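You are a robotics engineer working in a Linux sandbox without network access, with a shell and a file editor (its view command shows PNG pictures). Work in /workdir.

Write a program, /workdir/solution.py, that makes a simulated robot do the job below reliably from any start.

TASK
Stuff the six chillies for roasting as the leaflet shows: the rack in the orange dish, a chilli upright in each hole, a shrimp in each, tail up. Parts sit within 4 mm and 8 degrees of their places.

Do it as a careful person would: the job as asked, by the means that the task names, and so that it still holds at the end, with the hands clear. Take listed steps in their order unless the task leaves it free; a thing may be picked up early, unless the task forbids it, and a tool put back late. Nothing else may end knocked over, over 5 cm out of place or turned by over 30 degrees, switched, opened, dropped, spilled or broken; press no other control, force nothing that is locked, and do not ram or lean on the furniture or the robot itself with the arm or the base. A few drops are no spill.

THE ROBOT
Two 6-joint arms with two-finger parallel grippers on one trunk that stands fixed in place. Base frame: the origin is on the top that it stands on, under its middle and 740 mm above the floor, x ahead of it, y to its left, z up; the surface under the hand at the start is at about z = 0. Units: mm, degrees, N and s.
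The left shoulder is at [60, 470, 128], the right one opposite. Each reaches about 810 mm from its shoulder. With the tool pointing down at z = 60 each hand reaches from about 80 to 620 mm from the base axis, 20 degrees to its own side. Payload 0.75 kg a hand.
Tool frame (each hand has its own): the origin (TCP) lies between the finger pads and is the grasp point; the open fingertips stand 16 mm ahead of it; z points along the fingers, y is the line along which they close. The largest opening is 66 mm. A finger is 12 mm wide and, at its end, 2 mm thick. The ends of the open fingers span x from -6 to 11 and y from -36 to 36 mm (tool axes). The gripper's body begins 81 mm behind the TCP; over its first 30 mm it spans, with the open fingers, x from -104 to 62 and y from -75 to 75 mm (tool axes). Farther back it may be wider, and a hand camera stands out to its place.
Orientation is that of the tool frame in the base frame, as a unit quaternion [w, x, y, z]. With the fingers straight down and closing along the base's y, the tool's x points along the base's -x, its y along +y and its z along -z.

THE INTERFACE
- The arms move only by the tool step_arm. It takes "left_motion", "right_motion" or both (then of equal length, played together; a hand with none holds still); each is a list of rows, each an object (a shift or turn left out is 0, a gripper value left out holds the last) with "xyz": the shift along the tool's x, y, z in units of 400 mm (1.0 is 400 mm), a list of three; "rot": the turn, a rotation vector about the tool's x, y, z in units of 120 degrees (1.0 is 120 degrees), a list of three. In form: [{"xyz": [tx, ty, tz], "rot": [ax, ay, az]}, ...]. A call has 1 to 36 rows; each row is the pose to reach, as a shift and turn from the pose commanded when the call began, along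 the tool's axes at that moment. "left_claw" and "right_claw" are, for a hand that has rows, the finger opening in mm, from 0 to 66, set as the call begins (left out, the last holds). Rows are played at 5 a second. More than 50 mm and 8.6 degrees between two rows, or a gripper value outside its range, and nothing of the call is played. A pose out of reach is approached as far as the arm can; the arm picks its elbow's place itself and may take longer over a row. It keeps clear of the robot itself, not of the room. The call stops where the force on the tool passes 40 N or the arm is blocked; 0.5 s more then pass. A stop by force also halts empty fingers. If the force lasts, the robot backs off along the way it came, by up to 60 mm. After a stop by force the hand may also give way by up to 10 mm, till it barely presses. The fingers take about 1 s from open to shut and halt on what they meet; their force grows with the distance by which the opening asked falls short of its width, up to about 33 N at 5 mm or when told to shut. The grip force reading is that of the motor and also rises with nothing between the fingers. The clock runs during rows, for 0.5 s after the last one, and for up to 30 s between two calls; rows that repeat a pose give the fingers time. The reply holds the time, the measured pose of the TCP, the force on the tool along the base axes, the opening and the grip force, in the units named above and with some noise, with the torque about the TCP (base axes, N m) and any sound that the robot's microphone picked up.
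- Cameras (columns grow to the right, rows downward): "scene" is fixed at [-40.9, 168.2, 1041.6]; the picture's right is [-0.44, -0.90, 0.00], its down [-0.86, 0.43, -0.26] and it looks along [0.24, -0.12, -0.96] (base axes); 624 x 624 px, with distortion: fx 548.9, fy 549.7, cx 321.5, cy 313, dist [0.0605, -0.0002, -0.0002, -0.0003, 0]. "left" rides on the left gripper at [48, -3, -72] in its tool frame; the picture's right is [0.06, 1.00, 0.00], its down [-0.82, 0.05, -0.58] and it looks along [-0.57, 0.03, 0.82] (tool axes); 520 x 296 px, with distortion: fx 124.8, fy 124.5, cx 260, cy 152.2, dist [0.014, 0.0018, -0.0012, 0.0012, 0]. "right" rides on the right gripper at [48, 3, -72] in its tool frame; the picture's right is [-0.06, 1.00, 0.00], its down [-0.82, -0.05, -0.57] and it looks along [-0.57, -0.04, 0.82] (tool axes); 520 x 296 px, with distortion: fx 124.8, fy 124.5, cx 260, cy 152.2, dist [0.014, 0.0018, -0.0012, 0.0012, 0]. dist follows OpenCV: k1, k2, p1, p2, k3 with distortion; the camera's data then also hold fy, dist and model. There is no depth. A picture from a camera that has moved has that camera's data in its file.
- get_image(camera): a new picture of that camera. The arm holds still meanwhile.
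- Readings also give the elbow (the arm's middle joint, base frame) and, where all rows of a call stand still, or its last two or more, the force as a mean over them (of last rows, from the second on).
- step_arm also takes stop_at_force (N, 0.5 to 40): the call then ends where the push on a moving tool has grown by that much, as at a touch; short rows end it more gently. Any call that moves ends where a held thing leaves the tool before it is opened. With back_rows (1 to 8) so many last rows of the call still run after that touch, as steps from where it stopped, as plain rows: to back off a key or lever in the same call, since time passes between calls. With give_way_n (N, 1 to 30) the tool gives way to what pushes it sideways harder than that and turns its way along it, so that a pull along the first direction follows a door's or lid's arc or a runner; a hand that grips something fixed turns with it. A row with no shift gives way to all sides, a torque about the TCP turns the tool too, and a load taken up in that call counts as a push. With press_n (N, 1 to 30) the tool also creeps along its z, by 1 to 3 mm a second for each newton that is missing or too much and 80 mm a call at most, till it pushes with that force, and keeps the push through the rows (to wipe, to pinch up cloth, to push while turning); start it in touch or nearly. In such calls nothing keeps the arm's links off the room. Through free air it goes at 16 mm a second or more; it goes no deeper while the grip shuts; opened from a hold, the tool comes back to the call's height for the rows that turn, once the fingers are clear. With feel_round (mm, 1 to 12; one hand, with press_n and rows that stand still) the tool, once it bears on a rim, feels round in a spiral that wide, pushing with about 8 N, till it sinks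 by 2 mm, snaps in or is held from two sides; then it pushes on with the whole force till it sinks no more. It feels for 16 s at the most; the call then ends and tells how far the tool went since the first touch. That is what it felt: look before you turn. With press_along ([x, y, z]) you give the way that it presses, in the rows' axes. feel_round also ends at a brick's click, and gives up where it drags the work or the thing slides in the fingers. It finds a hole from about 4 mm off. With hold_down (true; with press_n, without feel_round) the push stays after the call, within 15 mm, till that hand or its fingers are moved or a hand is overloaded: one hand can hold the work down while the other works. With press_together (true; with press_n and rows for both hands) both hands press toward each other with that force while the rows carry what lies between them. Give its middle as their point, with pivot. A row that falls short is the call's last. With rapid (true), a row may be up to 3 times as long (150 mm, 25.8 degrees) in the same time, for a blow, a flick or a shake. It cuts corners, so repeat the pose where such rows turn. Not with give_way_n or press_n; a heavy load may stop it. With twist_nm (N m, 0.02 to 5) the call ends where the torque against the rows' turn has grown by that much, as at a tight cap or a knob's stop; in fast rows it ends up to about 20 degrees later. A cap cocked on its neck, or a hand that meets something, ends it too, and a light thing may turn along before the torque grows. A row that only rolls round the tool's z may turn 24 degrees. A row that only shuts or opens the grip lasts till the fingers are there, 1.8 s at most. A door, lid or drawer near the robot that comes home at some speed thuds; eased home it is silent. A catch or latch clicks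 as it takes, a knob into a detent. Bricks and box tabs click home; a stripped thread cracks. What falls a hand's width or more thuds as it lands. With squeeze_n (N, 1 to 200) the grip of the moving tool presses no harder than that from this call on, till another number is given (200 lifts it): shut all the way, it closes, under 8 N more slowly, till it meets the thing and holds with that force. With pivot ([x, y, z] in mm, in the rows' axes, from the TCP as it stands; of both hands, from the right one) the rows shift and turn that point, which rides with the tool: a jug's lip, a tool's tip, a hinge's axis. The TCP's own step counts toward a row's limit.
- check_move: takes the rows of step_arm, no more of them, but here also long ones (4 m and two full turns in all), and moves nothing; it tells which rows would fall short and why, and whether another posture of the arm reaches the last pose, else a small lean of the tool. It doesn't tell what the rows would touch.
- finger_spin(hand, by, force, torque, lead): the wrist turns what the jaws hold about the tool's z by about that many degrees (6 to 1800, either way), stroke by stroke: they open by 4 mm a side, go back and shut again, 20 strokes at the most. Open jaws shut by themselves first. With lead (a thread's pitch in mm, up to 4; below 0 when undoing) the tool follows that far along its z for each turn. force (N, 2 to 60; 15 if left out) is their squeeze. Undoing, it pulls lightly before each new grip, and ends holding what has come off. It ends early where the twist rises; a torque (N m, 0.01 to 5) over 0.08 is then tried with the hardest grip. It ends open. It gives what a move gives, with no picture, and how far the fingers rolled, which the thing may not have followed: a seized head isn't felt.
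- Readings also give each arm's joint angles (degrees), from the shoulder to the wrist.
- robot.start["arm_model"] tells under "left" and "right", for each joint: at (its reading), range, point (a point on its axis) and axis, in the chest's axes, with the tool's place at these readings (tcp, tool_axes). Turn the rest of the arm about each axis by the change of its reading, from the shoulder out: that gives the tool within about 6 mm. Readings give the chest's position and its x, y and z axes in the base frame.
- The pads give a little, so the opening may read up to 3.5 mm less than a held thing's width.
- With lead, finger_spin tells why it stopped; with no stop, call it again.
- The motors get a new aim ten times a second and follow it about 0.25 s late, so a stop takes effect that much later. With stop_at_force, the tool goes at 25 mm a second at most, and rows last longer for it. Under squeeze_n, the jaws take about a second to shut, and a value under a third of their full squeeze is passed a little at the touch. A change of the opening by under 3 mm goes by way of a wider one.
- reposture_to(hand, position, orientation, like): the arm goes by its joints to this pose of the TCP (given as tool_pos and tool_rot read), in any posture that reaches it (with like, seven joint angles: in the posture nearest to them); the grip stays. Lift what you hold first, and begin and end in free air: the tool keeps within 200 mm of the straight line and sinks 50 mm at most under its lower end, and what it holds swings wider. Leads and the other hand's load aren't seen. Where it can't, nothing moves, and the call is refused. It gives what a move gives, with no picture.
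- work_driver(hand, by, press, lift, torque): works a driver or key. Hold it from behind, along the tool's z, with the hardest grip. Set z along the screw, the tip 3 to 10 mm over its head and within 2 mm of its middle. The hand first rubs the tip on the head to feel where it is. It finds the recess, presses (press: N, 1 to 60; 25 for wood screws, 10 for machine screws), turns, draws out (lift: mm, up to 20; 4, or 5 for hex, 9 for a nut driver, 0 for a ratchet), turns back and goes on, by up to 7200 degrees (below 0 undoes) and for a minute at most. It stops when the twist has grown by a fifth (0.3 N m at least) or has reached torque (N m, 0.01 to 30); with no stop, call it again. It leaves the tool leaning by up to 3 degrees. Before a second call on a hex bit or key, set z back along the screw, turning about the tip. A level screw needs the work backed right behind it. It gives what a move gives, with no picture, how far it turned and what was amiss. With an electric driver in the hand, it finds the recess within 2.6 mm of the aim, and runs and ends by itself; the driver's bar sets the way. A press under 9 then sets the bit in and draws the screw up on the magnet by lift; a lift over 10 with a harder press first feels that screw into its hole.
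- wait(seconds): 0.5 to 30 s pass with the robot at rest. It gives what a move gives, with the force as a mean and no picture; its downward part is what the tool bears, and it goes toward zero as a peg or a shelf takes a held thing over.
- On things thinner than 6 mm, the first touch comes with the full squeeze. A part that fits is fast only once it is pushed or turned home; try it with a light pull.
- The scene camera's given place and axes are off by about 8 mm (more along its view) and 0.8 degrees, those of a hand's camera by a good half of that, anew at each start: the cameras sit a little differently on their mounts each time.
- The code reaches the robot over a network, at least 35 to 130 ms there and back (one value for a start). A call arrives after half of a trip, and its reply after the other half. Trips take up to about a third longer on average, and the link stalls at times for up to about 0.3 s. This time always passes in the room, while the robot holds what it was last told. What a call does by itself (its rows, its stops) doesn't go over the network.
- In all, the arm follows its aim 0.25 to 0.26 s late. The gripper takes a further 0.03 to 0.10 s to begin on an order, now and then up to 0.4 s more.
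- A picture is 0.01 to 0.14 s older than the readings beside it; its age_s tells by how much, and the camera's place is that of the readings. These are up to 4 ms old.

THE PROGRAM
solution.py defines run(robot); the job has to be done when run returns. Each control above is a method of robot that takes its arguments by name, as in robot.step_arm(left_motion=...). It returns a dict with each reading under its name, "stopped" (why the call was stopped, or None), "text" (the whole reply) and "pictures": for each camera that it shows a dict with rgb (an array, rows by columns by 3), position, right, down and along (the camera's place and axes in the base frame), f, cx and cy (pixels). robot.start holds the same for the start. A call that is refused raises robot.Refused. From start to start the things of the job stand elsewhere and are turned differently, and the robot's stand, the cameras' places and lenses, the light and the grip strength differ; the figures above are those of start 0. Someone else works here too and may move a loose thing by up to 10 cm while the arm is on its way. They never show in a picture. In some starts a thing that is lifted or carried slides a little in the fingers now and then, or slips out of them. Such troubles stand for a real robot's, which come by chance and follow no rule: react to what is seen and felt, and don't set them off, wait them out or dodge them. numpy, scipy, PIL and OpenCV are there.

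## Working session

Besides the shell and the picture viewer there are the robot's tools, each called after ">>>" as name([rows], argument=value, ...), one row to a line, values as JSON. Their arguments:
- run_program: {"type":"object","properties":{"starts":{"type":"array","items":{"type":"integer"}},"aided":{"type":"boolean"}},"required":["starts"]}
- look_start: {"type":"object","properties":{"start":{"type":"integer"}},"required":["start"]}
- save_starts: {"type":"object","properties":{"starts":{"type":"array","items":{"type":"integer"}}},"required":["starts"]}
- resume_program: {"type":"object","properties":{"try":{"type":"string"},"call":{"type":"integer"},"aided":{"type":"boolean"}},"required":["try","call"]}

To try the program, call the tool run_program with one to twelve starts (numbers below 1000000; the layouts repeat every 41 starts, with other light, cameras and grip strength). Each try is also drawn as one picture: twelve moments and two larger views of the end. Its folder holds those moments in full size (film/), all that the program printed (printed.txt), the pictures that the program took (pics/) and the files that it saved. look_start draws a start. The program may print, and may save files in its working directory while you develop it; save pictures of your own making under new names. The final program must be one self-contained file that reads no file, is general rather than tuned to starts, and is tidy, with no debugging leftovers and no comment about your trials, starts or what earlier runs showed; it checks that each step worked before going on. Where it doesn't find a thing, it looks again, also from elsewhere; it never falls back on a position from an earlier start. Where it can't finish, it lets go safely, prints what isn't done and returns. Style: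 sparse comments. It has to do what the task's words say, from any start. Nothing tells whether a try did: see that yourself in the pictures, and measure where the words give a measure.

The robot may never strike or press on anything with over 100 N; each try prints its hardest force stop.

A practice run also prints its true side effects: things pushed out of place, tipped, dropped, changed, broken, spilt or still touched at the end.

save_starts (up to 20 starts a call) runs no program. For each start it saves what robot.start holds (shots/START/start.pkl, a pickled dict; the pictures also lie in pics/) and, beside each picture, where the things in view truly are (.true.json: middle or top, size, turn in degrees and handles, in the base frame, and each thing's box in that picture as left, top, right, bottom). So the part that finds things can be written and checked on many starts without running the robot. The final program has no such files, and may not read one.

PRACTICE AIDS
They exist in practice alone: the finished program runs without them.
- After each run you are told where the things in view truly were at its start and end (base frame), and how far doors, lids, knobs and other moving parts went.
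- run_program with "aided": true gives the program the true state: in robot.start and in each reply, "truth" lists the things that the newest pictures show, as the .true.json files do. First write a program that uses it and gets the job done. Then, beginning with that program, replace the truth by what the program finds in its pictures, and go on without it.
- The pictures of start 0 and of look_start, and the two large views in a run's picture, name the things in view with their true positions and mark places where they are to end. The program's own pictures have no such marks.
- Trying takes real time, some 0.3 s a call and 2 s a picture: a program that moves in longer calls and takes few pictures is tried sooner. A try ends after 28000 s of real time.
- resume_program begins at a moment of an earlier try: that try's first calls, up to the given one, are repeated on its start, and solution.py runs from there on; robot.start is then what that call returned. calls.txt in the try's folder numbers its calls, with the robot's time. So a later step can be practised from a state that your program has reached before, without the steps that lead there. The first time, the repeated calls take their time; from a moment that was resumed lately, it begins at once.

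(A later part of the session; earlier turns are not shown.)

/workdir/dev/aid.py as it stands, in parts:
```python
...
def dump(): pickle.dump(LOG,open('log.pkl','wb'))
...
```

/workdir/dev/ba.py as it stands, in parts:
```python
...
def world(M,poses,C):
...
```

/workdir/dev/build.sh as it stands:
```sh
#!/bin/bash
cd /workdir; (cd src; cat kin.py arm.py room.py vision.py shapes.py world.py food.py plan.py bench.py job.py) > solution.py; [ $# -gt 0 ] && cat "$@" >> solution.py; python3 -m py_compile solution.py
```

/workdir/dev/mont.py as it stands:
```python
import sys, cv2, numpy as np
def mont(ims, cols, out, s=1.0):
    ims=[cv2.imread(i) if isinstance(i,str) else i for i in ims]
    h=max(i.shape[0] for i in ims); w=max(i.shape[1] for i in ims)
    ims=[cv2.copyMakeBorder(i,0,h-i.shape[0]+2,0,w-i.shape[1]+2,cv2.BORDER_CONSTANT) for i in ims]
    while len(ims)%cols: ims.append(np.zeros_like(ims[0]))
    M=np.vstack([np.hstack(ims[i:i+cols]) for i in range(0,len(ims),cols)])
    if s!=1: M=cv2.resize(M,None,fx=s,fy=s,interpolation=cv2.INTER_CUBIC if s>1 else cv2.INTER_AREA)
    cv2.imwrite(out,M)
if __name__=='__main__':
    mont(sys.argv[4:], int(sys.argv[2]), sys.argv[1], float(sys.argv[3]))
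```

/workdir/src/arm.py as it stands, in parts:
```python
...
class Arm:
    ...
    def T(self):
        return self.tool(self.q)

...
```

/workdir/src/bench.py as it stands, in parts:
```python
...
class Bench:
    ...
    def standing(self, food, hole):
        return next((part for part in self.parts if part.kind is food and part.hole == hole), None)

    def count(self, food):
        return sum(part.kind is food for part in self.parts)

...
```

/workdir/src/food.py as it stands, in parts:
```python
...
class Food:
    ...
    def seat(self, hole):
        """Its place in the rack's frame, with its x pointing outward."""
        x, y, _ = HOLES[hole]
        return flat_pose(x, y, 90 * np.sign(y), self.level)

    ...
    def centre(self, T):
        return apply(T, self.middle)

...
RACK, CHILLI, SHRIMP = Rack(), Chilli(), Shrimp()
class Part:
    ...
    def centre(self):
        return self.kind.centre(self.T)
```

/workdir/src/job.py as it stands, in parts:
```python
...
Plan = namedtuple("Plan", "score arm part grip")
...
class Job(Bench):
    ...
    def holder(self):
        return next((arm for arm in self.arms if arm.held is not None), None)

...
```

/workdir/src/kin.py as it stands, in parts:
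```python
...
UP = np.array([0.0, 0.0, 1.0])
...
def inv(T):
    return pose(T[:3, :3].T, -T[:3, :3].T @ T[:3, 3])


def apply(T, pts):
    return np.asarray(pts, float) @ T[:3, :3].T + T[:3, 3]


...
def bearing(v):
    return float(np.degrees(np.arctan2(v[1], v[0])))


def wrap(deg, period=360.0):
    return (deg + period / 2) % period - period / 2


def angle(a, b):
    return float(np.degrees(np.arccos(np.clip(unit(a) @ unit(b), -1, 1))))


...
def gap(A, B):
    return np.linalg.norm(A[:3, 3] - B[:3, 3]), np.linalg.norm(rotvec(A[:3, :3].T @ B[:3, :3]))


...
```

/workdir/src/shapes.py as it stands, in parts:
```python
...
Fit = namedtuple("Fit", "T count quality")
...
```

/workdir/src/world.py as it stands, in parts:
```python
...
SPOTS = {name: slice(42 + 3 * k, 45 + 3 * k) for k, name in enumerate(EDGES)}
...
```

```bash
cd /workdir; cat src/world.py; cat dev/aid.py dev/e11.py dev/feas.py dev/layouts.py; ls dev
```

```text
# ------------------------------------------------------------------- world

DECK, BOARD = 42.1, 8.0
HOLES = np.array([[x, y, DECK] for y in (29.0, -29.0) for x in (-57.0, 0.0, 57.0)])
HANDLE = np.vstack([segment([103, -30.3, 26], [113, -30.3, 26], 4), segment([114.4, -28, 26], [114.4, 28, 26]),
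                    segment([113, 30.3, 26], [103, 30.3, 26], 4)])
EDGES = {"dish": np.vstack([rectangle(99.4, 67.6, 26.5, 12, skip=34), HANDLE, HANDLE * [-1, -1, 1], rectangle(98.6, 66.3, 3.7, 12, skip=40)]),
         "rack": np.vstack([rectangle(93, 58.1, DECK, 4, skip=27)] + [circle(hole, 15.35) for hole in HOLES]),
         "chilli board": rectangle(125, 120, BOARD, 10, spacing=8),
         "shrimp board": rectangle(125, 120.1, BOARD, 12, spacing=8)}
BOXES = {"dish": [([-100, -68, 0], [100, 68, 26.5]), ([-115, -31, 20], [115, 31, 26.5])],
         "rack": [([-93, -58, 0], [93, 58, DECK]), ([-95, -22, 0], [-91, 22, 70]), ([91, -22, 0], [95, 22, 70])],
         "chilli board": [([-125, -120, 0], [125, 120, BOARD])],
         "shrimp board": [([-137, -120, 0], [137, 120, BOARD])]}
SILHOUETTES = ("dish", "chilli board")
SPOTS = {name: slice(42 + 3 * k, 45 + 3 * k) for k, name in enumerate(EDGES)}
ARMS = {"left": slice(0, 21), "right": slice(21, 42)}
JITTER = slice(-6, None)


def flat_stencils(name, cell):
    x, y = stencil_grid(195 if "board" in name else 140, cell)
    half = {"dish": (99, 67), "rack": (93, 58)}.get(name, (125, 120))
    out = np.maximum(np.abs(x) - half[0], np.abs(y) - half[1])
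    inside, outside = (out < 0) & (out > -24), (out > 2) & (out < 22)
    if name == "rack":
        return {"pale": balanced(out < 0, outside)}
    if name == "shrimp board":
        strips = (np.abs(np.abs(x) - 131) < 9) & (np.abs(y) < 110)
        return {"white": balanced(inside, outside, 0.75), "green": balanced(strips, (np.abs(out - 6) < 9) & ~strips, 0.35)}
    return {"orange" if name == "dish" else "brown": balanced(inside, outside)}


def flat_guesses(view, name, lift=0.0, cell=4.0):
    z = EDGES[name][0, 0, 2]
    top = EDGES[name][np.abs(EDGES[name][:, 0, 2] - z) < 3]
    return view.scan(flat_stencils(name, cell), top, z + lift, cell, range(0, 180, 5), (0, -660), (680, 660), 60)


def leaflet_guesses(view, behind, cell=4.0):
    """Where the leaflet's front meets the top."""
    x, y = stencil_grid(240, cell)
    band = np.abs(y) < 16
    stencils = {"pale": balanced(band & (y > 0) & (np.abs(x) < 210), band & ((y < 0) | (np.abs(x) > 216)))}
    hits = view.scan(stencils, segment([-205, 0, 0], [205, 0, 0], 12), 0.0, cell, range(-120, -59, 3), (behind - 60, -660), (760, 660), 60)
    return [hit for hit in hits if hit[1] > behind]


def sides_met(edges, met):
    """In how many of the four directions edges were met; two that only face each other count as one."""
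    ways = np.round(np.arctan2(edges[met, 1, 1], edges[met, 1, 0]) / (np.pi / 2)).astype(int) % 4
    seen = np.bincount(ways, minlength=4) >= 5
    return int(seen.sum()) if seen[::2].any() and seen[1::2].any() else int(seen.any())


class World:
    """One Kalman filter over the errors of both arms and the places of dish, rack and boards."""

    def __init__(self, arms):
        self.arms = arms
        self.P = np.diag(np.r_[ERROR_SPREAD, ERROR_SPREAD, np.ones(3 * len(EDGES) + 6)] ** 2)
        self.x = np.zeros(len(self.P))
        self.height = dict.fromkeys(EDGES, 0.0)
        self.known = set()

    def spot(self, name, x=None):
        return flat_pose(*(self.x if x is None else x)[SPOTS[name]], self.height[name])

    def keep(self, x, P):
        self.x, self.P = x, P
        for arm in self.arms:
            arm.error = x[ARMS[arm.side]].copy()

    def loosen(self, name, mm, deg):
        self.P[SPOTS[name], SPOTS[name]] += np.diag([mm, mm, deg]) ** 2

    def camera(self, view, x):
        C, own = view.arm.camera(view.q, x[ARMS[view.arm.side]])
        J = np.zeros((6, len(x)))
        J[:, ARMS[view.arm.side]], J[:, JITTER] = own, np.eye(6)
        return C @ twist(x[JITTER]), J

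    def relative(self, name, C, J, x):
        """How the camera moves against a thing, for each entry of the state."""
        J = J.copy()
        J[:, SPOTS[name]] = -np.c_[shift_columns(C)[:, :2], turn_columns(C, UP[None], self.spot(name, x)[:3, 3])]
        return J

    @staticmethod
    def solve(x0, P, x, J, miss, weight):
        """One step of the iterated update."""
        H = J.T @ (J * weight[:, None])
        after = np.linalg.solve(np.eye(len(x)) + P @ H, P)
        return x0 + after @ (J.T @ (weight * miss) + H @ (x - x0)), (after + after.T) / 2

    def seat_camera(self, view):
        """Find how the camera sits on the hand, from the outline of the fingers."""
        arm, edges = view.arm, finger_edges(view.opening)
        seat = np.arange(len(self.x))[ARMS[arm.side]][SEAT]
        x, P = self.x.copy(), self.P
        grey = view.soft.mean(axis=2)
        if P[seat[-1], seat[-1]] > 4:
            bright = cv2.GaussianBlur(np.sqrt(np.minimum(view.soft.max(axis=2), 140)), (0, 0), 1.5)
            pts, _, normal = view.trace(edges, inv(arm.mount))

            def score(twists):
                px = view.project(untwisted(pts, twists))
                return (sample(bright, px - 2 * normal) - sample(bright, px + 2 * normal)).sum(1)

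            x[seat] += best_of_draws(score, 1.5 * P[np.ix_(seat, seat)], draws=200)
        for reach in (4, 3, 2, 2):
            pts, px, normal = view.trace(edges, inv(MOUNTS[arm.side] @ twist(x[seat])))
            offset, contrast = find_edges(grey, px, -normal, reach)
            J = np.zeros((len(px), len(x)))
            J[:, seat] = view.slopes(pts, -normal)
            x, P = self.solve(self.x, self.P, x, J, offset, (contrast > 14) / (1 + (4 * offset / reach) ** 2) / 0.6 ** 2)
        found = np.mean((contrast > 14) & (np.abs(offset) < 0.6)) > 0.6
        if found:
            self.keep(x, P)
            view.C = arm.camera(view.q, arm.error)[0]
            view.mask_fingers()
        return found

    def in_sight(self, view, name, C, x, cover):
        T, edges = self.spot(name, x), EDGES[name]
        pts, px, _ = view.trace(edges, inv(C) @ T)
        distance = np.linalg.norm(pts, axis=1)
        ok = view.clear(px, 4) & (pts[:, 2] > 0.4 * distance) & (C[2, 3] - T[2, 3] - edges[:, 0, 2] > 0.3 * distance)
        if name in SILHOUETTES:
            outside = ((apply(inv(T), C[:3, 3]) - edges[:, 0]) * np.cross(edges[:, 1], UP)).sum(1) > 10
            ok &= outside == (edges[:, 0, 2] < 5)
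        if ok.any():
            ok[ok] = ~cover(name).hides(C[:3, 3], apply(T, edges[ok, 0]))
        return edges[ok]

    def match(self, view, names, x0, P0, cover):
        """The state that lays these things' edges on the picture, and for each the edges in sight and which were met."""
        x, P = x0.copy(), P0
        C, J = self.camera(view, x)
        parts = {name: self.in_sight(view, name, C, x, cover) for name in names}
        parts = {name: edges for name, edges in parts.items() if len(edges) >= 12}
        if not parts:
            return x, P, {}
        traces = {name: view.trace(edges, inv(C) @ self.spot(name, x)) for name, edges in parts.items()}
        links = {name: self.relative(name, C, J, x) for name in parts}
        rows = np.vstack([view.slopes(traces[name][0], traces[name][2]) @ links[name] for name in parts])
        doubt = np.sqrt(np.percentile(((rows @ P) * rows).sum(1), 80))
        if doubt > 1.5:
            values, vectors = np.linalg.eigh(P)
            root = vectors * np.sqrt(np.maximum(values, 0))
            basis = root @ np.linalg.svd(rows @ root, full_matrices=False)[2][:9].T

            def score(Z):
                return sum(view.edge_strength(view.project(untwisted(pts[::2], Z @ (links[name] @ basis).T)), normal[::2]).sum(1)
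                           for name, (pts, _, normal) in traces.items())

            x = x + basis @ best_of_draws(score, 1.3 * np.eye(9))
        for reach in (4, 4, 3, 2, 2):
            C, J = self.camera(view, x)
            rows, misses, weights, tally = [], [], [], {}
            for name, edges in parts.items():
                pts, px, normal = view.trace(edges, inv(C) @ self.spot(name, x))
                offset, contrast = find_edges(view.redness if name == "dish" else view.soft, px, normal, reach)
                clear = view.clear(px)
                good = clear & (contrast > 0.07)
                rows.append(view.slopes(pts, normal) @ self.relative(name, C, J, x))
                misses.append(offset)
                weights.append(good / (1 + (4 * offset / reach) ** 2))
                tally[name] = edges[clear], (good & (np.abs(offset) < 0.8))[clear]
            x, P = self.solve(x0, P0, x, np.vstack(rows), np.concatenate(misses), np.concatenate(weights))
        return x, P, tally

    def prior(self):
        x, P = self.x.copy(), self.P.copy()
        x[JITTER], P[JITTER], P[:, JITTER] = 0, 0, 0
        P[JITTER, JITTER] = np.diag([0.05, 0.05, 0.05, 0.3, 0.3, 0.3]) ** 2
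        return x, P

    def absorb(self, view, cover):
        """Learn from a picture. Gives the things that it shows where they were thought, and those that it misses there."""
        names, missed = sorted(self.known), set()
        while True:
            x, P, tally = self.match(view, names, *self.prior(), cover)
            share = {name: (met.sum() + 2) / (len(met) + 4) for name, (_, met) in tally.items()}
            worst = min(share, key=share.get, default=None)
            if worst is None or share[worst] > 0.5:
                break
            names.remove(worst)
            if len(tally[worst][1]) > 40:
                missed.add(worst)
        if tally:
            own = ARMS[view.arm.side]
            P[own, own] += np.diag(np.r_[ERROR_SPREAD[:15] * 0.01, np.zeros(6)] ** 2)
            self.keep(x, P)
        view.C = self.camera(view, x)[0]
        return {name for name, (edges, met) in tally.items() if sides_met(edges, met) >= 2}, missed

    def admit(self, view, name, guesses, cover):
        """Try these places for a thing and keep the one whose edges the picture bears out best."""
        spot, best = SPOTS[name], None
        for guess in guesses:
            x, P = self.prior()
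            x[spot], P[spot], P[:, spot] = guess, 0, 0
            C, J = self.camera(view, x)
            pts, _, normal = view.trace(EDGES[name], inv(C) @ self.spot(name, x))
            rows = view.slopes(pts, normal) @ self.relative(name, C, J, x)
            link = np.eye(len(x))
            link[spot] = -np.linalg.lstsq(rows[:, spot], rows, rcond=None)[0]
            link[spot, spot] = 0
            P = link @ P @ link.T
            P[spot, spot] += np.diag([5, 5, 3.0]) ** 2
            x, P, tally = self.match(view, [name], x, P, cover)
            if tally:
                edges, met = tally[name]
                merit = met.sum() * met.mean()
                if met.sum() >= 28 and met.mean() > 0.68 and sides_met(edges, met) >= 3 and (best is None or merit > best[0]):
                    best = (merit, x, P)
        if best is not None:
            self.keep(*best[1:])
            self.known.add(name)
            view.C = self.camera(view, self.x)[0]
        return best is not None

    def put_into(self, name, other, T):
        """Note that a thing now stands at T, in or on another."""
        link = np.eye(len(self.x))
        link[SPOTS[name]] = link[SPOTS[other]]
        self.P = link @ self.P @ link.T
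        self.x[SPOTS[name]], self.height[name] = (T[0, 3], T[1, 3], bearing(T[:3, 0])), T[2, 3]
        self.known.add(name)

import pickle, time
np.set_printoptions(precision=1, suppress=True, linewidth=200)
def tpose(t): return flat_pose(t['centre'][0],t['centre'][1],t['yaw'])
def named(tr,n): return [t for t in tr if t['name']==n]
LOG=[]; QUIET=True
class Rec:
    def __init__(s,r): s.r=r; s.start=r.start; LOG.append(('start',None,r.start))
    def __getattr__(s,n):
        def f(**k):
            d=getattr(s.r,n)(**k); LOG.append((n,k,d))
            if d.get('stopped'): print('STOPPED',len(LOG)-1,d['stopped'])
            return d
        return f
def dump(): pickle.dump(LOG,open('log.pkl','wb'))
def chilli_pose(t):
    a=heading(t['yaw']+66)*np.cos(np.radians(9))+UP*np.sin(np.radians(9)); y=unit(np.cross(UP,a))
    return pose(np.c_[np.cross(y,a),y,a],np.array(t['centre'])-36*a)
def shrimp_pose(t):
    x,z=heading(t['yaw']),heading(t['yaw']+90)
    return pose(np.c_[x,np.cross(z,x),z],np.array(t['centre'])-18*x-32*z)
def calib(arms,start):
    x,P=pickle.load(open('/workdir/dev/cal.pkl','rb'))[f'005_start{start}']
    W=World(arms); W.keep(x,P); W.known=set(EDGES); return W
def look(robot,arm,names=()):
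    d=robot.get_image(camera=arm.side)
    print('  pic',len(LOG)-1,[(t['name'][-6:],t['centre'],t['yaw'],t['tilt']) for t in d['truth'] if t['name'] in names])
    return d['truth']
def go(arm,T,step=15,settle=1.5,**k):
    p=arm.line(T,step)
    if p is None: print('no line',T[:3,3]); raise RuntimeError
    arm.follow(p,**k); e0=gap(arm.T,T)[0]; n=len(LOG)
    e=arm.settle(T,settle) if settle else e0
    if not QUIET: print(f'  go {len(LOG)-1} err {e0:.1f} -> {e:.1f} in {len(LOG)-n}', 'F',arm.reply[arm.side+'_force'],'open',arm.opening)
def jump(arm,T):
    q=arm.solve(T)
    if q is None: print('no ik',T[:3,3]); raise RuntimeError
    arm.follow([q]); print('  jump',len(LOG)-1,q,f'err {gap(arm.T,T)[0]:.1f}')

def chilli_balls(T): return np.c_[apply(T,[[0,0,z] for z in(6,18,32,46,58)]),[6,10,13,15.5,19]]
def shrimp_balls(T): return np.c_[apply(T,[[0,0,6],[0,0,17],[0,0,28],[0,0,38],[4,0,49],[13,0,57],[25,0,60],[38,0,60]]),[7.5,8.5,8.5,8.5,8,6,6,9]]
def make_room(W,rack,chillies,shrimps,other):
    r=Room()
    for n in('chilli board','shrimp board'): r.box(W.spot(n),[-137 if n[0]=='s' else -125,-120,0],[137 if n[0]=='s' else 125,120,8])
    r.box(W.spot('dish'),[-114,-67,0],[114,67,26.5]); r.box(rack,[-93,-58,0],[93,58,42])
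    for s in(-1,1): r.box(rack,[s*93-2,-22,0],[s*93+2,22,70])
    for T in chillies: r.rod(apply(T,[0,0,6]),apply(T,[0,0,60]),6,19)
    for T in shrimps: r.rod(apply(T,[0,0,6]),apply(T,[1,0,43]),8.5); r.rod(apply(T,[1,0,43]),apply(T,[18,0,60]),8,6); r.rod(apply(T,[18,0,60]),apply(T,[38,0,60]),6,9)
    r.box(pose(rot([0,20,0]),[480,0,0]),[0,-350,-50],[200,350,285]); r.rod([0,0,0],[0,0,1100],55)
    for y in(470,-470): r.box(pose(None,[60,y,0]),[-105,-105,0],[105,105,75])
    return r
def travel(arm,room,T,balls):
    q=arm.solve(T,2); rt=find_route(arm,room,q,balls)
    if rt is None: print('no route'); raise RuntimeError
    arm.follow(rt); print('  travel',len(LOG)-1,len(rt),q,f'err {gap(arm.T,T)[0]:.1f}')

def run(robot):
    L=Arm(robot,'left'); R=Arm(robot,'right'); import pickle
    R.follow([R.solve(pose(tool_axes(180,0),[300,-470,220]))])
    rng=np.random.default_rng(0); out=[]
    def ask(T):
        q=L.solve(T,3); q1=L.solve(raised(T,60),3)
        if q is None or q1 is None: return
        P=[L.chain.forward(L.q+(q1-L.q)*s) for s in np.linspace(0,1,13)[1:]]+[raised(T,30),T]; rows=[]
        for p in P:
            D=inv(L.command)@p; rows.append({"xyz": (D[:3, 3] / 400).tolist(), "rot": (rotvec(D[:3, :3]) / 120).tolist()})
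        try: r=robot.check_move(left_motion=rows)
        except robot.Refused as e: r={'text':'REFUSED '+str(e)}
        out.append((T,q,r)); return r
    while len(out)<250:
        ask(tool_at(tool_axes(rng.choice([90,-90])+rng.uniform(-25,25),rng.uniform(-45,45)),[rng.uniform(130,240),rng.uniform(320,520),22],7))
    while len(out)<450:
        ask(tool_at(tool_axes(rng.uniform(0,360),rng.uniform(-60,60)),[rng.uniform(110,220),rng.uniform(-100,200),75],7))
    pickle.dump(out,open('check.pkl','wb'))
    seen=set()
    for T,q,r in out:
        k=''.join(c for c in r['text'] if not c.isdigit())[:60]
        if k not in seen and len(seen)<6: seen.add(k); print(list(r), r['text'][:500])
import os; os.environ['PARTS']='kin arm room vision shapes world food plan bench job'
exec(open('/workdir/dev/lib2.py').read()); exec(open('/workdir/dev/layouts.py').read())
cv2.setNumThreads(1)
def setup(n):
    J=Job(Fake(pickle.load(open(f'/workdir/shots/{n}/start.pkl','rb')))); L=layout(n); W=J.world
    for nm in TN:
        it=named(L,'hollow chilli' if nm[0]=='c' else 'whole shrimp')
        t=(named(L,TN[nm]) or [{'centre':list(np.mean([u['centre'] for u in it],0)),'yaw':-90}])[0]; W.x[SPOTS[nm]]=t['centre'][:2]+[t['yaw']]; W.known.add(nm)
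    J.leaflet=flat_pose(max(apply(W.spot(nm),EDGES[nm][:,0])[:,0].max() for nm in TN)+15,0,-90)
    for t in named(L,'chilli leaflet'): c=np.array(t['centre'])-96.5*heading(t['yaw']+90); J.leaflet=flat_pose(c[0],c[1],t['yaw'])
    for t in named(L,'hollow chilli'): J.parts.append(Part(CHILLI,pose,chilli_pose(t)))
    for t in named(L,'whole shrimp'): J.parts.append(Part(SHRIMP,pose,shrimp_pose(t)))
    J.charted=True; return J
if __name__=='__main__':
  for n in eval(sys.argv[1]):
    t0=time.time(); J=setup(n); W=J.world; o=f'{n} ({J.count(CHILLI)},{J.count(SHRIMP)}) '
    try: p=J.plan_rack(); o+=f'{p.arm.side[0]}{p.score:.0f} |'
    except Setback as e: o+='NO RACK |'
    d=W.spot('dish'); W.put_into('rack','dish',flat_pose(*d[:2,3],bearing(np.sign(d[0,1])*d[:3,0]),4))
    for food in(CHILLI,SHRIMP):
        for hole in J.order(food):
            try:
                for k in range(3):
                    p=J.plan_fetch(food,hole); part=p.part; J.parked={a for a in J.arms if a is not p.arm}
                    T0=part.T; p.arm.q=p.arm.solve(T0@p.grip); part.put(T0,lambda a=p.arm:a.T); p.arm.held=part
                    sc,spin,stop=J.best_stop(p.arm,J.room(None,[part,*J.arms]),food,hole,p.grip)
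                    if sc==-np.inf: T=J.plan_rest(p.arm,hole); part.put(T,pose); o+=' R'
                    p.arm.held=None
                    if sc>-np.inf: break
                o+=f' {p.arm.side[0]}{p.score+25*(food is SHRIMP and spin!=0):.0f}'+'S'*(stop!=hole)
            except Setback as e: o+=f' XX {e}'; print(o); break
            part.hole=stop; part.put(J.berth(food,stop,spin if food is SHRIMP else 0)@pose(rot([0,SAG*(food is SHRIMP),0])),J.carrier('rack'))
            if food is SHRIMP:
                try: p=J.plan_regrip(part,hole); o+=f'/{p.arm.side[0]}{p.score:.0f}' if spin else ''
                except Setback: o+='/XX'
                part.put(J.berth(food,hole)@pose(rot([0,SAG,0]))); part.hole=hole
        o+=' |'
    print(o,f'{time.time()-t0:.0f}s',flush=True)
import json,glob,pickle
def layout(n):
    out=[]
    for f in glob.glob(f'/workdir/shots/{n}/pics/*.true.json'):
        for t in json.load(open(f))['things']:
            if not any(t['name']==u['name'] and np.linalg.norm(np.subtract(t['centre'],u['centre']))<5 for u in out): out.append(t)
    return out
def chilli_pose(t):
    a=heading(t['yaw']+66)*np.cos(np.radians(9))+UP*np.sin(np.radians(9))
    c=np.array(t['centre'])+8*a
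    return CHILLI.lying(c[0],c[1],bearing(a),0,8)
def shrimp_pose(t):
    return SHRIMP.lying(t['centre'][0],t['centre'][1],t['yaw'],0,8)
005_start0.pkl
005_start3.pkl
005_start38.pkl
005_start9.pkl
aid.py
ba.py
ba2.pkl
ba2.py
ba2_state.pkl
brief.py
build.sh
cal.pkl
e1.py
e10.py
e11.py
e2.py
e3.py
e4.py
e5.py
e6.py
e7.py
e8.py
e9.py
errG.pkl
errfit.py
errmodel.py
explore_base.py
feas.py
finger.pkl
fingerfit.py
fric.py
layouts.py
leaf.pkl
lib.py
lib2.py
mock.py
mont.py
t.py
t1.py
t2.py
t3.py
t4.py
t5.py
t6.py
t7.py
u1.py
u2.py
u3.py
u4.py
u5.py
u6.py
u7.py
u8.py
```

```bash
cd /workdir; cat dev/lib2.py; ls runs | tail -5; ls runs/008_start38 runs/008_start38/pics | head -30; head -20 runs/008_start38/calls.txt; cat runs/008_start38/pics/$(ls runs/008_start38/pics | grep json | head -2 | tail -1) | head -c 800
```

```text
import pickle, sys, glob, json, os, time
sys.path.insert(0,'/workdir/dev')
from mont import mont
for f in os.environ.get('PARTS','kin arm room vision world').split(): exec(open(f'/workdir/src/{f}.py').read())
np.set_printoptions(precision=2, suppress=True, linewidth=200)
TN={'dish':'roasting dish','rack':'chilli rack','chilli board':'chilli board','shrimp board':'shrimp board'}
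def bgr(a): return np.ascontiguousarray(np.clip(a,0,255).astype(np.uint8)[...,::-1])
def tpose(t): return flat_pose(t['centre'][0],t['centre'][1],t['yaw'])
def named(tr,n): return [t for t in tr if t['name']==n]
class Fake:
    def __init__(s,start): s.start=start
def events(run):
    """yields (index, kind, side, data)"""
    LOG=pickle.load(open(f'/workdir/runs/{run}/log.pkl','rb'))
    for i,e in enumerate(LOG):
        if len(e)==4: yield i,{'start':'start','step':'step','pic':'pic'}[e[0]],e[1],e[3]
        elif e[0]=='start': yield i,'start',None,e[2]
        elif e[0]=='get_image': yield i,'pic',e[1]['camera'],e[2]
        else: yield i,'step',None,e[2]
def big(view,s=2): return cv2.resize(bgr(view.rgb),None,fx=s,fy=s,interpolation=cv2.INTER_CUBIC)
def dots(im,px,s=2,col=(255,0,0),r=1):
    for p in px: cv2.circle(im,tuple(np.clip((p+0.5)*s-0.5,-999,9999).round().astype(int)),r,col,-1)
    return im
def rectify(view,T,z,hx,hy,res):
    xs=np.arange(-hx,hx,res); ys=np.arange(hy,-hy,-res)
    P=np.stack([*np.meshgrid(xs,ys),np.full((len(ys),len(xs)),z)],-1)
    return bgr(cv2.remap(view.rgb,view.pixels(apply(T,P)).astype(np.float32),None,cv2.INTER_CUBIC))
014_start30
014_start31
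014_start5
014_start7
015_start3
runs/008_start38:
calls.txt
film
film.png
log.pkl
pics
printed.txt
solution.py

runs/008_start38/pics:
000_left.json
000_left.png
000_right.json
000_right.png
000_scene.json
000_scene.png
005_left.json
005_left.png
019_left.json
019_left.png
034_left.json
034_left.png
041_left.json
041_left.png
043_left.json
043_left.png
047_left.json
047_left.png
055_left.json
055_left.png
1 1.5 s step_arm
2 5.2 s step_arm
3 6.8 s step_arm
4 6.9 s get_image
5 8.4 s step_arm
6 9.5 s step_arm
7 10.5 s step_arm
8 11.6 s step_arm
9 12.6 s step_arm
10 14.0 s step_arm
11 15.1 s step_arm
12 16.1 s step_arm
13 17.2 s step_arm
14 18.2 s step_arm
15 20.7 s step_arm
16 20.8 s get_image
17 22.6 s step_arm
18 24.9 s step_arm
19 25.9 s step_arm
20 27.0 s step_arm
{"position": [349.3, -467.1, 275.8], "right": [0.0557, 0.9984, -0.0041], "down": [0.8247, -0.0437, 0.5639], "along": [0.5628, -0.0348, -0.8258], "f": 124.8, "cx": 260.0, "cy": 152.2, "fy": 124.5, "dist": [0.014, 0.0018, -0.0012, 0.0012, 0], "model": "radial", "age_s": 0.047}
```

```bash
cd /workdir; cat > dev/hooks.py <<'EOF'

# ---- dev hooks
import pickle, time, traceback
np.set_printoptions(precision=1, suppress=True, linewidth=220)
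LOG=[]; TR=[]; STATE={'truth':None,'t':0,'depth':0}
TN={'dish':'roasting dish','rack':'chilli rack','chilli board':'chilli board','shrimp board':'shrimp board'}
def note(*a):
    TR.append(f"{len(LOG)-1:4d} {STATE['t']:5.0f}s "+' '*STATE['depth']+' '.join(str(x) for x in a))
def strip(d):
    d=dict(d)
    if d.get('pictures'): d['pictures']={k:{a:b for a,b in p.items() if a!='rgb'} for k,p in d['pictures'].items()}
    return d
class Rec:
    def __init__(s,r): s.r=r; s.start=r.start; s.Refused=r.Refused; LOG.append(('start',None,strip(r.start)))
    def __getattr__(s,n):
        def f(**k):
            try: d=getattr(s.r,n)(**k)
            except s.Refused as e:
                LOG.append((n,k,{'refused':str(e)})); note('REFUSED',n,e); raise
            LOG.append((n,k,strip(d))); STATE['t']=d.get('t',STATE['t'])
            if n=='get_image': STATE['truth']=d.get('truth')
            if d.get('stopped'): note('STOPPED',d['stopped'])
            for line in d['text'].split('\n'):
                if any(w in line for w in('sound','heard','thud','short','click')) and n!='check_move': note('TEXT',line[:200])
            return d
        return f
def show(x):
    if isinstance(x,Arm): return x.side
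    if isinstance(x,Part): return f'<{x.kind.name} {x.hole} {(x.kind.centre(x.T) if x.kind is not RACK else x.T[:3,3])}>'
    if isinstance(x,(Food,Rack)): return x.name
    if isinstance(x,Plan): return f'Plan({x.score:.0f},{show(x.arm)},{show(x.part)})'
    if isinstance(x,Fit): return f'Fit(n{x.count},q{x.quality:.2f})'
    if isinstance(x,(bool,int,str,type(None),np.bool_)): return str(x)
    if isinstance(x,float): return f'{x:.2f}'
    if isinstance(x,np.ndarray): return str(x) if x.ndim==1 else f'@{x[:3,3]}'
    return '_'
def traced(cls,name,before=True,after=None):
    if not hasattr(cls,name): return
    f=getattr(cls,name)
    def g(self,*a,**k):
        if before: note(name,*[show(x) for x in a])
        STATE['depth']+=1; t0=time.process_time()
        try: r=f(self,*a,**k)
        except Setback as e:
            note('SETBACK in',name,e); raise
        finally: STATE['depth']-=1
        if after: after(self,r,time.process_time()-t0,*a)
        return r
    setattr(cls,name,g)
def true_centre(part): return apply(part.T,(0,0,36) if part.kind is CHILLI else (18,0,32))
def versus(part):
    if part.kind is RACK: ts=[t for t in STATE['truth'] or [] if t['name']==TN['rack']]; c=apply(part.T,[0,0,35])
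    else: ts=[t for t in STATE['truth'] or [] if part.kind.name in t['name'] and t['name'][0] in 'hw']; c=true_centre(part)
    if not ts: return f'{c}'
    t=min(ts,key=lambda t:np.linalg.norm(c-t['centre']))
    return f"{c} err {c-t['centre']} tilt {angle(part.T[:3,2],UP):.1f}/{t['tilt']} yaw {bearing(part.T[:3,0]):.0f}/{t['yaw']}"
def after_look(J,view,dt,arm):
    o=[]
    for n in sorted(view.shown):
        t=[t for t in STATE['truth'] or [] if t['name']==TN[n]]; x=J.world.x[SPOTS[n]]
        o.append(n[:2]+(str(np.r_[x[:2]-t[0]['centre'][:2],wrap(x[2]-t[0]['yaw'],180)]) if t else ''))
    note('look',arm.side,arm.T[:3,3],*o,'DOUBT' if J.doubted else '',*J.doubted,f'{dt:.1f}s')
def hook():
    for n in 'survey locate search lift_rack lower_rack seat_rack fetch lay_down deliver stand inspect regrip straighten lift_out fill recover park close_on withdraw nudge drag give_up audit upright'.split(): traced(Job,n)
    traced(Job,'look',False,after_look)
    traced(Job,'admit',False,lambda J,r,dt,v,n: r and note('admit',n,J.world.x[SPOTS[n]],f'{dt:.1f}s'))
    for n in 'plan_rack plan_fetch plan_regrip plan_rest rack_is_seated fault'.split(): traced(Job,n,False,lambda J,r,dt,*a,n=n:note(n,show(r),f'{dt:.1f}s'))
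    traced(Job,'best_stop',False,lambda J,r,dt,*a: J.holder() and note('best_stop',r))
    traced(Job,'measure',False,lambda J,r,dt,kind,guess,*a: STATE.setdefault('fits',[]).append(f'{kind.name[0]}:n{r.count},q{r.quality:.2f},{gap(r.T,guess)[0]:.0f}mm,{gap(r.T,guess)[1]:.0f}d'))
    def fits(): return ' '.join(STATE.pop('fits',[]))
    traced(Job,'measure_held',False,lambda J,r,dt,v: note('held',r,versus(v.arm.held),fits()))
    traced(Job,'review',False,lambda J,r,dt,v,food,*a: note('review',food.name,J.count(food),*([versus(a[0])] if a and a[0] is not None else []),fits(),f'{dt:.1f}s'))
    def insp(J,r,dt,arm,hole):
        note('fits',fits())
        for food in(CHILLI,SHRIMP):
            p=J.standing(food,hole)
            if p: note('stands',food.name,versus(p),'local',food.centre(inv(food.seat(hole))@p.local)-food.middle)
    traced(Job,'inspect',False,insp)
    traced(Job,'reach',False,lambda J,r,dt,arm,T,*a: note('reach',T[:3,3],'miss',r,'F',np.array(arm.reply[arm.side+'_force']),'o',arm.opening))
    traced(Job,'travel',False,lambda J,r,dt,arm,q: note('travel',arm.side,q.round(),f'{dt:.1f}s'))
    traced(Arm,'grip',False,lambda A,r,dt,*a: note('grip',*a,'->',r))
hook()
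real_run=run
def run(robot):
    try: real_run(Rec(robot))
    except Exception: print(traceback.format_exc()[-1200:]); note(traceback.format_exc())
    finally:
        pickle.dump(LOG,open('log.pkl','wb')); open('trace.txt','w').write('\n'.join(TR)+'\n')
        print('calls',len(LOG),'t',STATE['t'])
EOF
dev/build.sh dev/hooks.py; python3 dev/feas.py '[2,4,6,8]'
```

```text
2 (6,6) l-0 | l-0 l-0 l-0 l-1 l-0 l-0 | r-19 r-12 r-11 r-16/l-4 r-12/r0 r-12/r0 | 10s
4 (6,6) l-3 | l-0 l-0 l-0 l-0 l-0 l-4 | r-21 r-13 r-11 r-15/l-4 r-11/r0 r-11/r0 | 12s
6 (6,6) l0 | l-0 l-0 l-0 l-0 l-0 l-0 | r-20 r-14 r-16 r-25S/l-4 r-23/l-4 r-17/l-4 | 9s
8 (6,6) r-0 | l-0 l-0 l-1 l-0 l-1 l-7 | r-19 r-11 r-11 r-11/r0 r-11/r0 r-13/r0 | 11s
```

>>> run_program(starts=[2], aided=true)

```text
start 2: the program ran to its end; ended at 258 s after 117 calls; force stops 0; side effects: chilli rack is still touched; picture: runs/016_start2/film.png
truly, at the start (base frame, mm): roasting dish middle [250.0, 39.0, 13.0], turned -91.0 degrees; chilli rack middle [418.0, 41.0, 35.0], turned -99.0 degrees; hollow chilli middle [261.0, 420.0, 21.0], turned -168.0 degrees; whole shrimp middle [180.0, -265.0, 16.0], turned -160.0 degrees; hollow chilli middle [221.0, 311.0, 21.0], turned 178.0 degrees; whole shrimp middle [205.0, -379.0, 16.0], turned -174.0 degrees; hollow chilli middle [330.0, 394.0, 21.0], turned 175.0 degrees; whole shrimp middle [252.0, -250.0, 16.0], turned -177.0 degrees; hollow chilli middle [290.0, 286.0, 21.0], turned -171.0 degrees; whole shrimp middle [277.0, -363.0, 16.0], turned -163.0 degrees; hollow chilli middle [400.0, 369.0, 21.0], turned -169.0 degrees; whole shrimp middle [325.0, -234.0, 16.0], turned -161.0 degrees; hollow chilli middle [359.0, 260.0, 21.0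], turned -180.0 degrees; whole shrimp middle [349.0, -347.0, 16.0], turned -172.0 degrees; chilli board middle [310.0, 340.0, 4.0], turned -110.0 degrees; shrimp board middle [265.0, -306.0, 4.0], turned -78.0 degrees
truly, at the end (base frame, mm): roasting dish middle [250.0, 39.0, 13.0], turned -91.0 degrees; chilli rack middle [417.0, 42.0, 77.0], turned -99.0 degrees; hollow chilli middle [261.0, 420.0, 21.0], turned -168.0 degrees; whole shrimp middle [180.0, -265.0, 16.0], turned -160.0 degrees; hollow chilli middle [221.0, 311.0, 21.0], turned 178.0 degrees; whole shrimp middle [205.0, -379.0, 16.0], turned -174.0 degrees; hollow chilli middle [330.0, 394.0, 21.0], turned 175.0 degrees; whole shrimp middle [252.0, -250.0, 16.0], turned -177.0 degrees; hollow chilli middle [290.0, 286.0, 21.0], turned -171.0 degrees; whole shrimp middle [277.0, -363.0, 16.0], turned -163.0 degrees; hollow chilli middle [400.0, 369.0, 21.0], turned -169.0 degrees; whole shrimp middle [325.0, -234.0, 16.0], turned -161.0 degrees; hollow chilli middle [359.0, 260.0, 21.0], turned -180.0 degrees; whole shrimp middle [349.0, -347.0, 16.0], turned -172.0 degrees; chilli leaflet middle [617.0, -7.0, 133.0], turned -91.0 degrees; shrimp board middle [265.0, -306.0, 4.0], turned -78.0 degrees
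Traceback (most recent call last):
  File "solution.py", line 1967, in run
    try: real_run(Rec(robot))
         ~~~~~~~~^^^^^^^^^^^^
  File "solution.py", line 1882, in run
    Job(robot).work()
    ~~~~~~~~~~~~~~~^^
  File "solution.py", line 1871, in work
    if not self.persist(self.seat_rack):
           ~~~~~~~~~~~~^^^^^^^^^^^^^^^^
  File "solution.py", line 1854, in persist
    step(*details)
    ~~~~^^^^^^^^^^
  File "solution.py", line 1925, in g
    try: r=f(self,*a,**k)
           ~^^^^^^^^^^^^^
  File "solution.py", line 1618, in seat_rack
    self.lower_rack(arm)
    ~~~~~~~~~~~~~~~^^^^^
  File "solution.py", line 1925, in g
    try: r=f(self,*a,**k)
           ~^^^^^^^^^^^^^
  File "solution.py", line 1575, in lower_rack
    self.measure_held(view)
    ~~~~~~~~~~~~~~~~~^^^^^^
  File "solution.py", line 1925, in g
    try: r=f(self,*a,**k)
           ~^^^^^^^^^^^^^
  File "solution.py", line 1518, in measure_held
    found = tries[tries[1].quality > tries[0].quality + 0.06]
            ~~~~~^^^^^^^^^^^^^^^^^^^^^^^^^^^^^^^^^^^^^^^^^^^^
TypeError: list indices must be integers or slices, not numpy.bool

calls 118 t 257.8
```

```bash
cd /workdir; cut -c1-190 runs/016_start2/trace.txt | head -150
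```

```text
   0     0s survey
   0     0s  park left
   1     3s   travel left [ -0. -23. 114.  -0.  88.  -0.] 0.1s
   2     5s  travel right [ 35.  -8.  85.   0. 102.  35.] 0.1s
   3     5s  look right [ 315.5 -290.4  296.3]  0.0s
   3     5s  admit shrimp board [ 262.6 -305.4  -81.1] 0.5s
   3     5s  admit rack [436.3  24.6  78.2] 0.3s
   3     5s  park left
   4     9s  travel right [57. 11. 74. 12. 85. 57.] 0.1s
   5     9s  look right [285.8 -78.7 241.5] ra[ 10.7 -13.8  -1.1]  0.1s
   5     9s  admit dish [258.3  29.4 -92.2] 0.3s
   5     9s  park left
   6    12s  travel right [ 60.  35.  40. -11.  94.  60.] 0.1s
   7    12s  look right [381.  -23.5 225.7] ra[ 14.1 -14.5  -1.4]  0.0s
   7    12s  park left
   8    16s  travel right [ 37. -16. 107.  18.  80. 127.] 0.2s
   9    16s  look right [ 283.6 -251.9  236.3] sh[  5.1 -12.6  -2.1]  0.0s
   9    16s  park left
  10    23s  travel right [ 71. -23. 120. -13.  77. -15.] 0.2s
  11    23s  look right [ 205.3 -241.7  204.4] di[ 16.5 -10.1  -1.9] ra[ 16.2 -14.3  -1.4] sh[  5.5 -10.2  -1.5]  0.1s
  11    23s  park left
  12    27s  travel right [ 60.  -2. 106.   7.  45.  18.] 0.1s
  13    27s  look right [284.8 -85.5 180. ] di[ 16.4 -10.2  -1.8] ra[ 15.9 -14.3  -1.4]  0.0s
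  13    27s  park left
  14    31s  travel right [ -5. -18. 125.  32.  77.  32.] 0.2s
  15    31s  look right [ 310.  -407.8  163.6] ra[ 15.8 -14.9  -1.4] sh[  4.9 -10.8  -1.5]  0.0s
  15    31s  park left
  16    35s  travel right [ 68.   5. 104. -13.  52. 139.] 0.1s
  17    35s  look right [271.7 -82.1 143.1] di[ 17.2 -11.2  -2.1] ra[ 16.8 -15.9  -1.6] sh[  4.7 -11.4  -1.7]  0.1s
  17    35s  park left
  18    40s  travel right [ 29. -17.  94.   0. 103.  29.] 0.2s
  19    40s  look right [ 288.5 -341.3  299.8]  0.0s
  19    40s  admit shrimp board [ 265.8 -312.2  -81. ] 0.5s
  19    40s  admit rack [438.   24.5  79.1] 0.4s
  19    40s  park left
  20    44s  travel right [55. -0. 88. 13. 82. 56.] 0.2s
  21    44s  look right [ 262.  -131.4  240.9] ra[  8.9 -13.7  -0.5]  0.1s
  21    44s  admit dish [258.   29.8 -92.3] 0.4s
  21    44s  park left
  22    47s  travel right [ 60.  20.  66. -12.  84.  63.] 0.1s
  23    47s  look right [351.8 -70.8 224.6] ra[  7.7 -11.7  -0.7] sh  0.0s
  23    47s  park left
  24    52s  travel right [ 30. -25. 115.  19.  83. 121.] 0.1s
  25    52s  look right [ 255.5 -300.3  233. ] sh[ 0.1 -8.8 -1. ]  0.0s
  25    52s  park left
  26    58s  travel right [ 72. -34. 127. -13.  81. -13.] 0.2s
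  27    58s  look right [ 181.  -291.3  205.2] di[ 7.3 -6.9 -1. ] ra[ 6.7 -9.1 -0.3] sh[ 1.4 -7.2 -0.7]  0.1s
  27    58s  park left
  28    62s  travel right [ 58. -12. 117.   7.  44.  17.] 0.1s
  29    62s  look right [ 258.8 -134.6  182.1] di[ 6.  -6.8 -0.8] ra[ 5.5 -8.5 -0.2] sh[ 1.1 -7.  -0.5]  0.1s
  29    62s  park left
  30    66s  travel right [-19. -21. 127.  30.  82.  21.] 0.2s
  31    66s  look right [ 286.  -456.5  164.7] sh[ 1.1 -7.1 -0.5]  0.0s
  31    66s  park left
  32    71s  travel right [ 68.  -5. 116. -14.  51. 141.] 0.2s
  33    71s  look right [ 242.4 -129.4  142.4] ra[ 3.9 -7.3 -0.1] sh[ 0.2 -6.4 -0.4]  0.0s
  33    71s  park left
  34    75s  travel right [ 39.   2.  74.   0. 104.  39.] 0.1s
  35    75s  look right [ 339.2 -241.5  296.8]  0.0s
  35    75s  admit shrimp board [ 258.5 -298.   -81.2] 0.5s
  35    75s  admit rack [435.3  21.3  77.7] 0.4s
  35    75s  park left
  36    79s  travel right [57. 24. 55. 12. 91. 58.] 0.1s
  37    79s  look right [309.3 -28.  239.8] ra[  9.3 -14.   -1.3] sh  0.1s
  37    79s  admit dish [260.2  29.1  87.7] 0.3s
  37    79s  park left
  38    82s  travel right [ 61.  29.  54. -12.  77.  66.] 0.1s
  39    82s  look right [382.6  -4.  220.9] ra[  9.  -11.5  -1. ]  0.0s
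  39    82s  park left
  40    86s  travel right [ 41.  -6.  97.  17.  79. 132.] 0.2s
  41    86s  look right [ 303.9 -201.4  233.5] sh[-0.4 -9.  -1.1]  0.1s
  41    86s  park left
  42    93s  travel right [ 69. -12. 110. -13.  75. -15.] 0.2s
  43    93s  look right [ 232.3 -190.3  204.6] di[ 9.8 -7.1 -0.8] ra[ 9.2 -9.6 -0.7] sh[ 2.4 -7.8 -0.8]  0.1s
  43    93s  park left
  44    97s  travel right [59.  8. 93.  6. 48. 19.] 0.2s
  45    97s  look right [307.3 -35.2 181.8] di[ 9.6 -7.2 -0.9] ra[ 9.  -9.7 -0.7]  0.0s
  45    97s  park left
  46   101s  travel right [  5. -13. 121.  32.  72.  41.] 0.2s
  47   101s  look right [ 336.3 -358.   164.3] ra[  9.5 -10.1  -0.8] sh[ 2.5 -8.3 -0.8]  0.0s
  47   101s  park left
  48   105s  travel right [ 67.  15.  90. -12.  56. 137.] 0.2s
  49   105s  look right [293.9 -30.9 141. ] di[ 9.5 -7.6 -1. ] ra[  8.9 -10.1  -0.8] sh[ 1.8 -8.4 -0.8]  0.1s
  49   105s  park right
  50   110s   travel right [ -1. -23. 115.   6.  88.   1.] 0.2s
  51   112s  travel left [ 35.  -8.  85.  -0. 102.  35.] 0.2s
  52   112s  look left [318.6 279.2 299.8] di[ 2.8 -5.1 -0.3] ra[ 2.3 -5.4 -0.1] sh[-0.5 -5.7 -0.1]  0.1s
  52   112s  admit chilli board [316.7 332.8  69. ] 0.4s
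  52   112s  park right
  53   116s  travel left [57. 11. 74.  5. 88. 61.] 0.1s
  54   116s  look left [285.7  81.8 241.2] ch[ 4.5 -5.2 -0.7] di[ 2.9 -3.9 -0.4] ra[ 2.2 -4.4 -0.1] sh[-0.6 -4.6 -0.1]  0.1s
  54   116s  park right
  55   118s  travel left [ 61.  36.  40. -19.  97.  62.] 0.1s
  56   118s  look left [377.1  20.7 225.8] ch ra[ 2.3 -4.6 -0.1]  0.0s
  56   118s  park right
  57   122s  travel left [ 37. -15. 106.  10.  82. 130.] 0.1s
  58   122s  look left [281.2 251.  235.3] ch[ 5.8 -5.8 -0.8] ra[ 2.9 -4.7 -0.1]  0.0s
  58   122s  park right
  59   128s  travel left [ 71. -22. 119. -21.  80. -11.] 0.1s
  60   128s  look left [207.3 242.5 206.8] ch[ 5.8 -5.4 -0.8] di[ 3.6 -4.  -0.5] ra[ 2.9 -4.6 -0.1] sh[-0.4 -4.6 -0.2]  0.1s
  60   128s  park right
  61   132s  travel left [ 60.  -1. 106.  -2.  48.  21.] 0.1s
  62   132s  look left [282.9  85.9 182.4] di[ 3.4 -4.  -0.5] ra[ 2.8 -4.5 -0.1] sh[-0.4 -4.6 -0.2]  0.1s
  62   132s  park right
  63   136s  travel left [ -5. -18. 125.  23.  79.  35.] 0.2s
  64   136s  look left [310.3 407.6 163.6] ch[ 5.  -4.8 -0.8] ra[ 2.4 -4.4 -0.1]  0.0s
  64   136s  park right
  65   140s  travel left [ 68.   5. 103. -21.  55. 142.] 0.2s
  66   140s  look left [270.7  79.3 140.9] di[ 3.  -3.8 -0.4] ra[ 2.4 -4.3 -0.1]  0.1s
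  66   140s  locate
  66   140s search chilli
  66   140s  park right
  67   145s  travel left [ 30.  -1. 108.  -2.  74.  -6.] 0.2s
  68   145s  look left [356.9 300.  137.2] ch[ 4.9 -4.6 -0.8]  0.0s
  68   145s  review chilli 4 c:n61,q1.08,5mm,4d c:n75,q0.60,12mm,17d c:n75,q0.96,1mm,1d c:n61,q0.48,16mm,22d c:n49,q0.98,2mm,3d c:n54,q0.52,13mm,17d c:n75,q0.74,8mm,7d c:n61,q0.54,14mm,18d 1
  68   145s  park right
  69   148s  travel left [ 12. -10. 119.  -2.  73.  16.] 0.1s
  70   148s  look left [346.3 408.3 138.4] ch[ 4.9 -4.4 -0.7] ra[ 2.4 -4.2 -0.1]  0.0s
  70   148s  review chilli 5 c:n61,q1.07,1mm,0d c:n61,q0.96,2mm,1d c:n49,q1.05,2mm,2d c:n51,q0.63,16mm,18d 1.0s
  70   148s  park right
  71   152s  travel left [ 28.   4. 103.  -2.  75.  72.] 0.1s
  72   152s  look left [383.1 297.7 138.8] ch[ 5.  -4.4 -0.7]  0.0s
  72   152s  review chilli 5 c:n62,q0.90,1mm,0d c:n61,q0.99,1mm,1d c:n74,q0.87,2mm,3d 0.9s
  72   152s  park right
  73   156s  travel left [ 42.  -6. 115.  -2.  74.   7.] 0.1s
  74   156s  look left [289.9 260.8 136.5] ch[ 5.  -4.4 -0.8] ra[ 2.5 -4.3 -0.1]  0.0s
  74   156s  review chilli 6 c:n62,q0.99,2mm,1d c:n74,q0.84,2mm,3d c:n62,q0.95,2mm,1d c:n63,q1.03,3mm,4d c:n46,q0.78,19mm,24d 0.6s
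  74   156s search shrimp
  74   156s  park left
  75   160s   travel left [  0. -23. 114.  -2.  90.   4.] 0.1s
  76   162s  travel right [ 25. -13. 122.   6.  71.  68.] 0.2s
  77   162s  look right [ 306.7 -346.1  139.7] sh[-0.5 -4.4 -0.1]  0.0s
  77   162s  review shrimp 4 s:n70,q0.90,1mm,1d s:n70,q1.00,4mm,4d s:n71,q1.00,2mm,3d s:n70,q1.00,1mm,3d 1.9s
  77   162s  park left
  78   167s  travel right [ 17.  -1. 109.   6.  72.  20.] 0.1s
  79   167s  look right [ 381.  -361.4  138. ] sh[-0.6 -4.5 -0.2]  0.0s
  79   167s  review shrimp 4 s:n70,q0.86,0mm,0d s:n71,q1.00,1mm,0d 2.7s
  79   167s  park left
  80   172s  travel right [ 51.  -8. 116.   6.  71.  14.] 0.2s
  81   172s  look right [ 247.  -224.5  137.7] ra[ 2.6 -4.2 -0.1] sh[-0.3 -4.4 -0.1]  0.0s
  81   172s  review shrimp 5 s:n58,q0.93,0mm,0d s:n71,q0.99,3mm,2d s:n64,q0.41,6mm,7d 2.4s
  81   172s  park left
  82   178s  travel right [ 32.  -1. 109.   6.  72.  75.] 0.2s
  83   178s  look right [ 343.8 -278.6  138.2] sh[-0.3 -4.4 -0.1]  0.0s
  83   178s  review shrimp 5 s:n71,q1.00,0mm,0d s:n60,q0.93,0mm,0d s:n60,q0.95,1mm,1d s:n61,q1.00,1mm,1d 2.1s
  83   178s  park left
  84   182s  travel right [ 20. -20. 128.   6.  71.  23.] 0.1s
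  85   182s  look right [ 284.3 -379.4  137.5] sh[-0.4 -4.4 -0.1]  0.0s
  85   182s  review shrimp 5 s:n57,q1.00,1mm,0d s:n72,q1.00,1mm,0d s:n71,q1.00,1mm,0d s:n69,q0.90,1mm,0d 2.6s
  85   182s  park left
```

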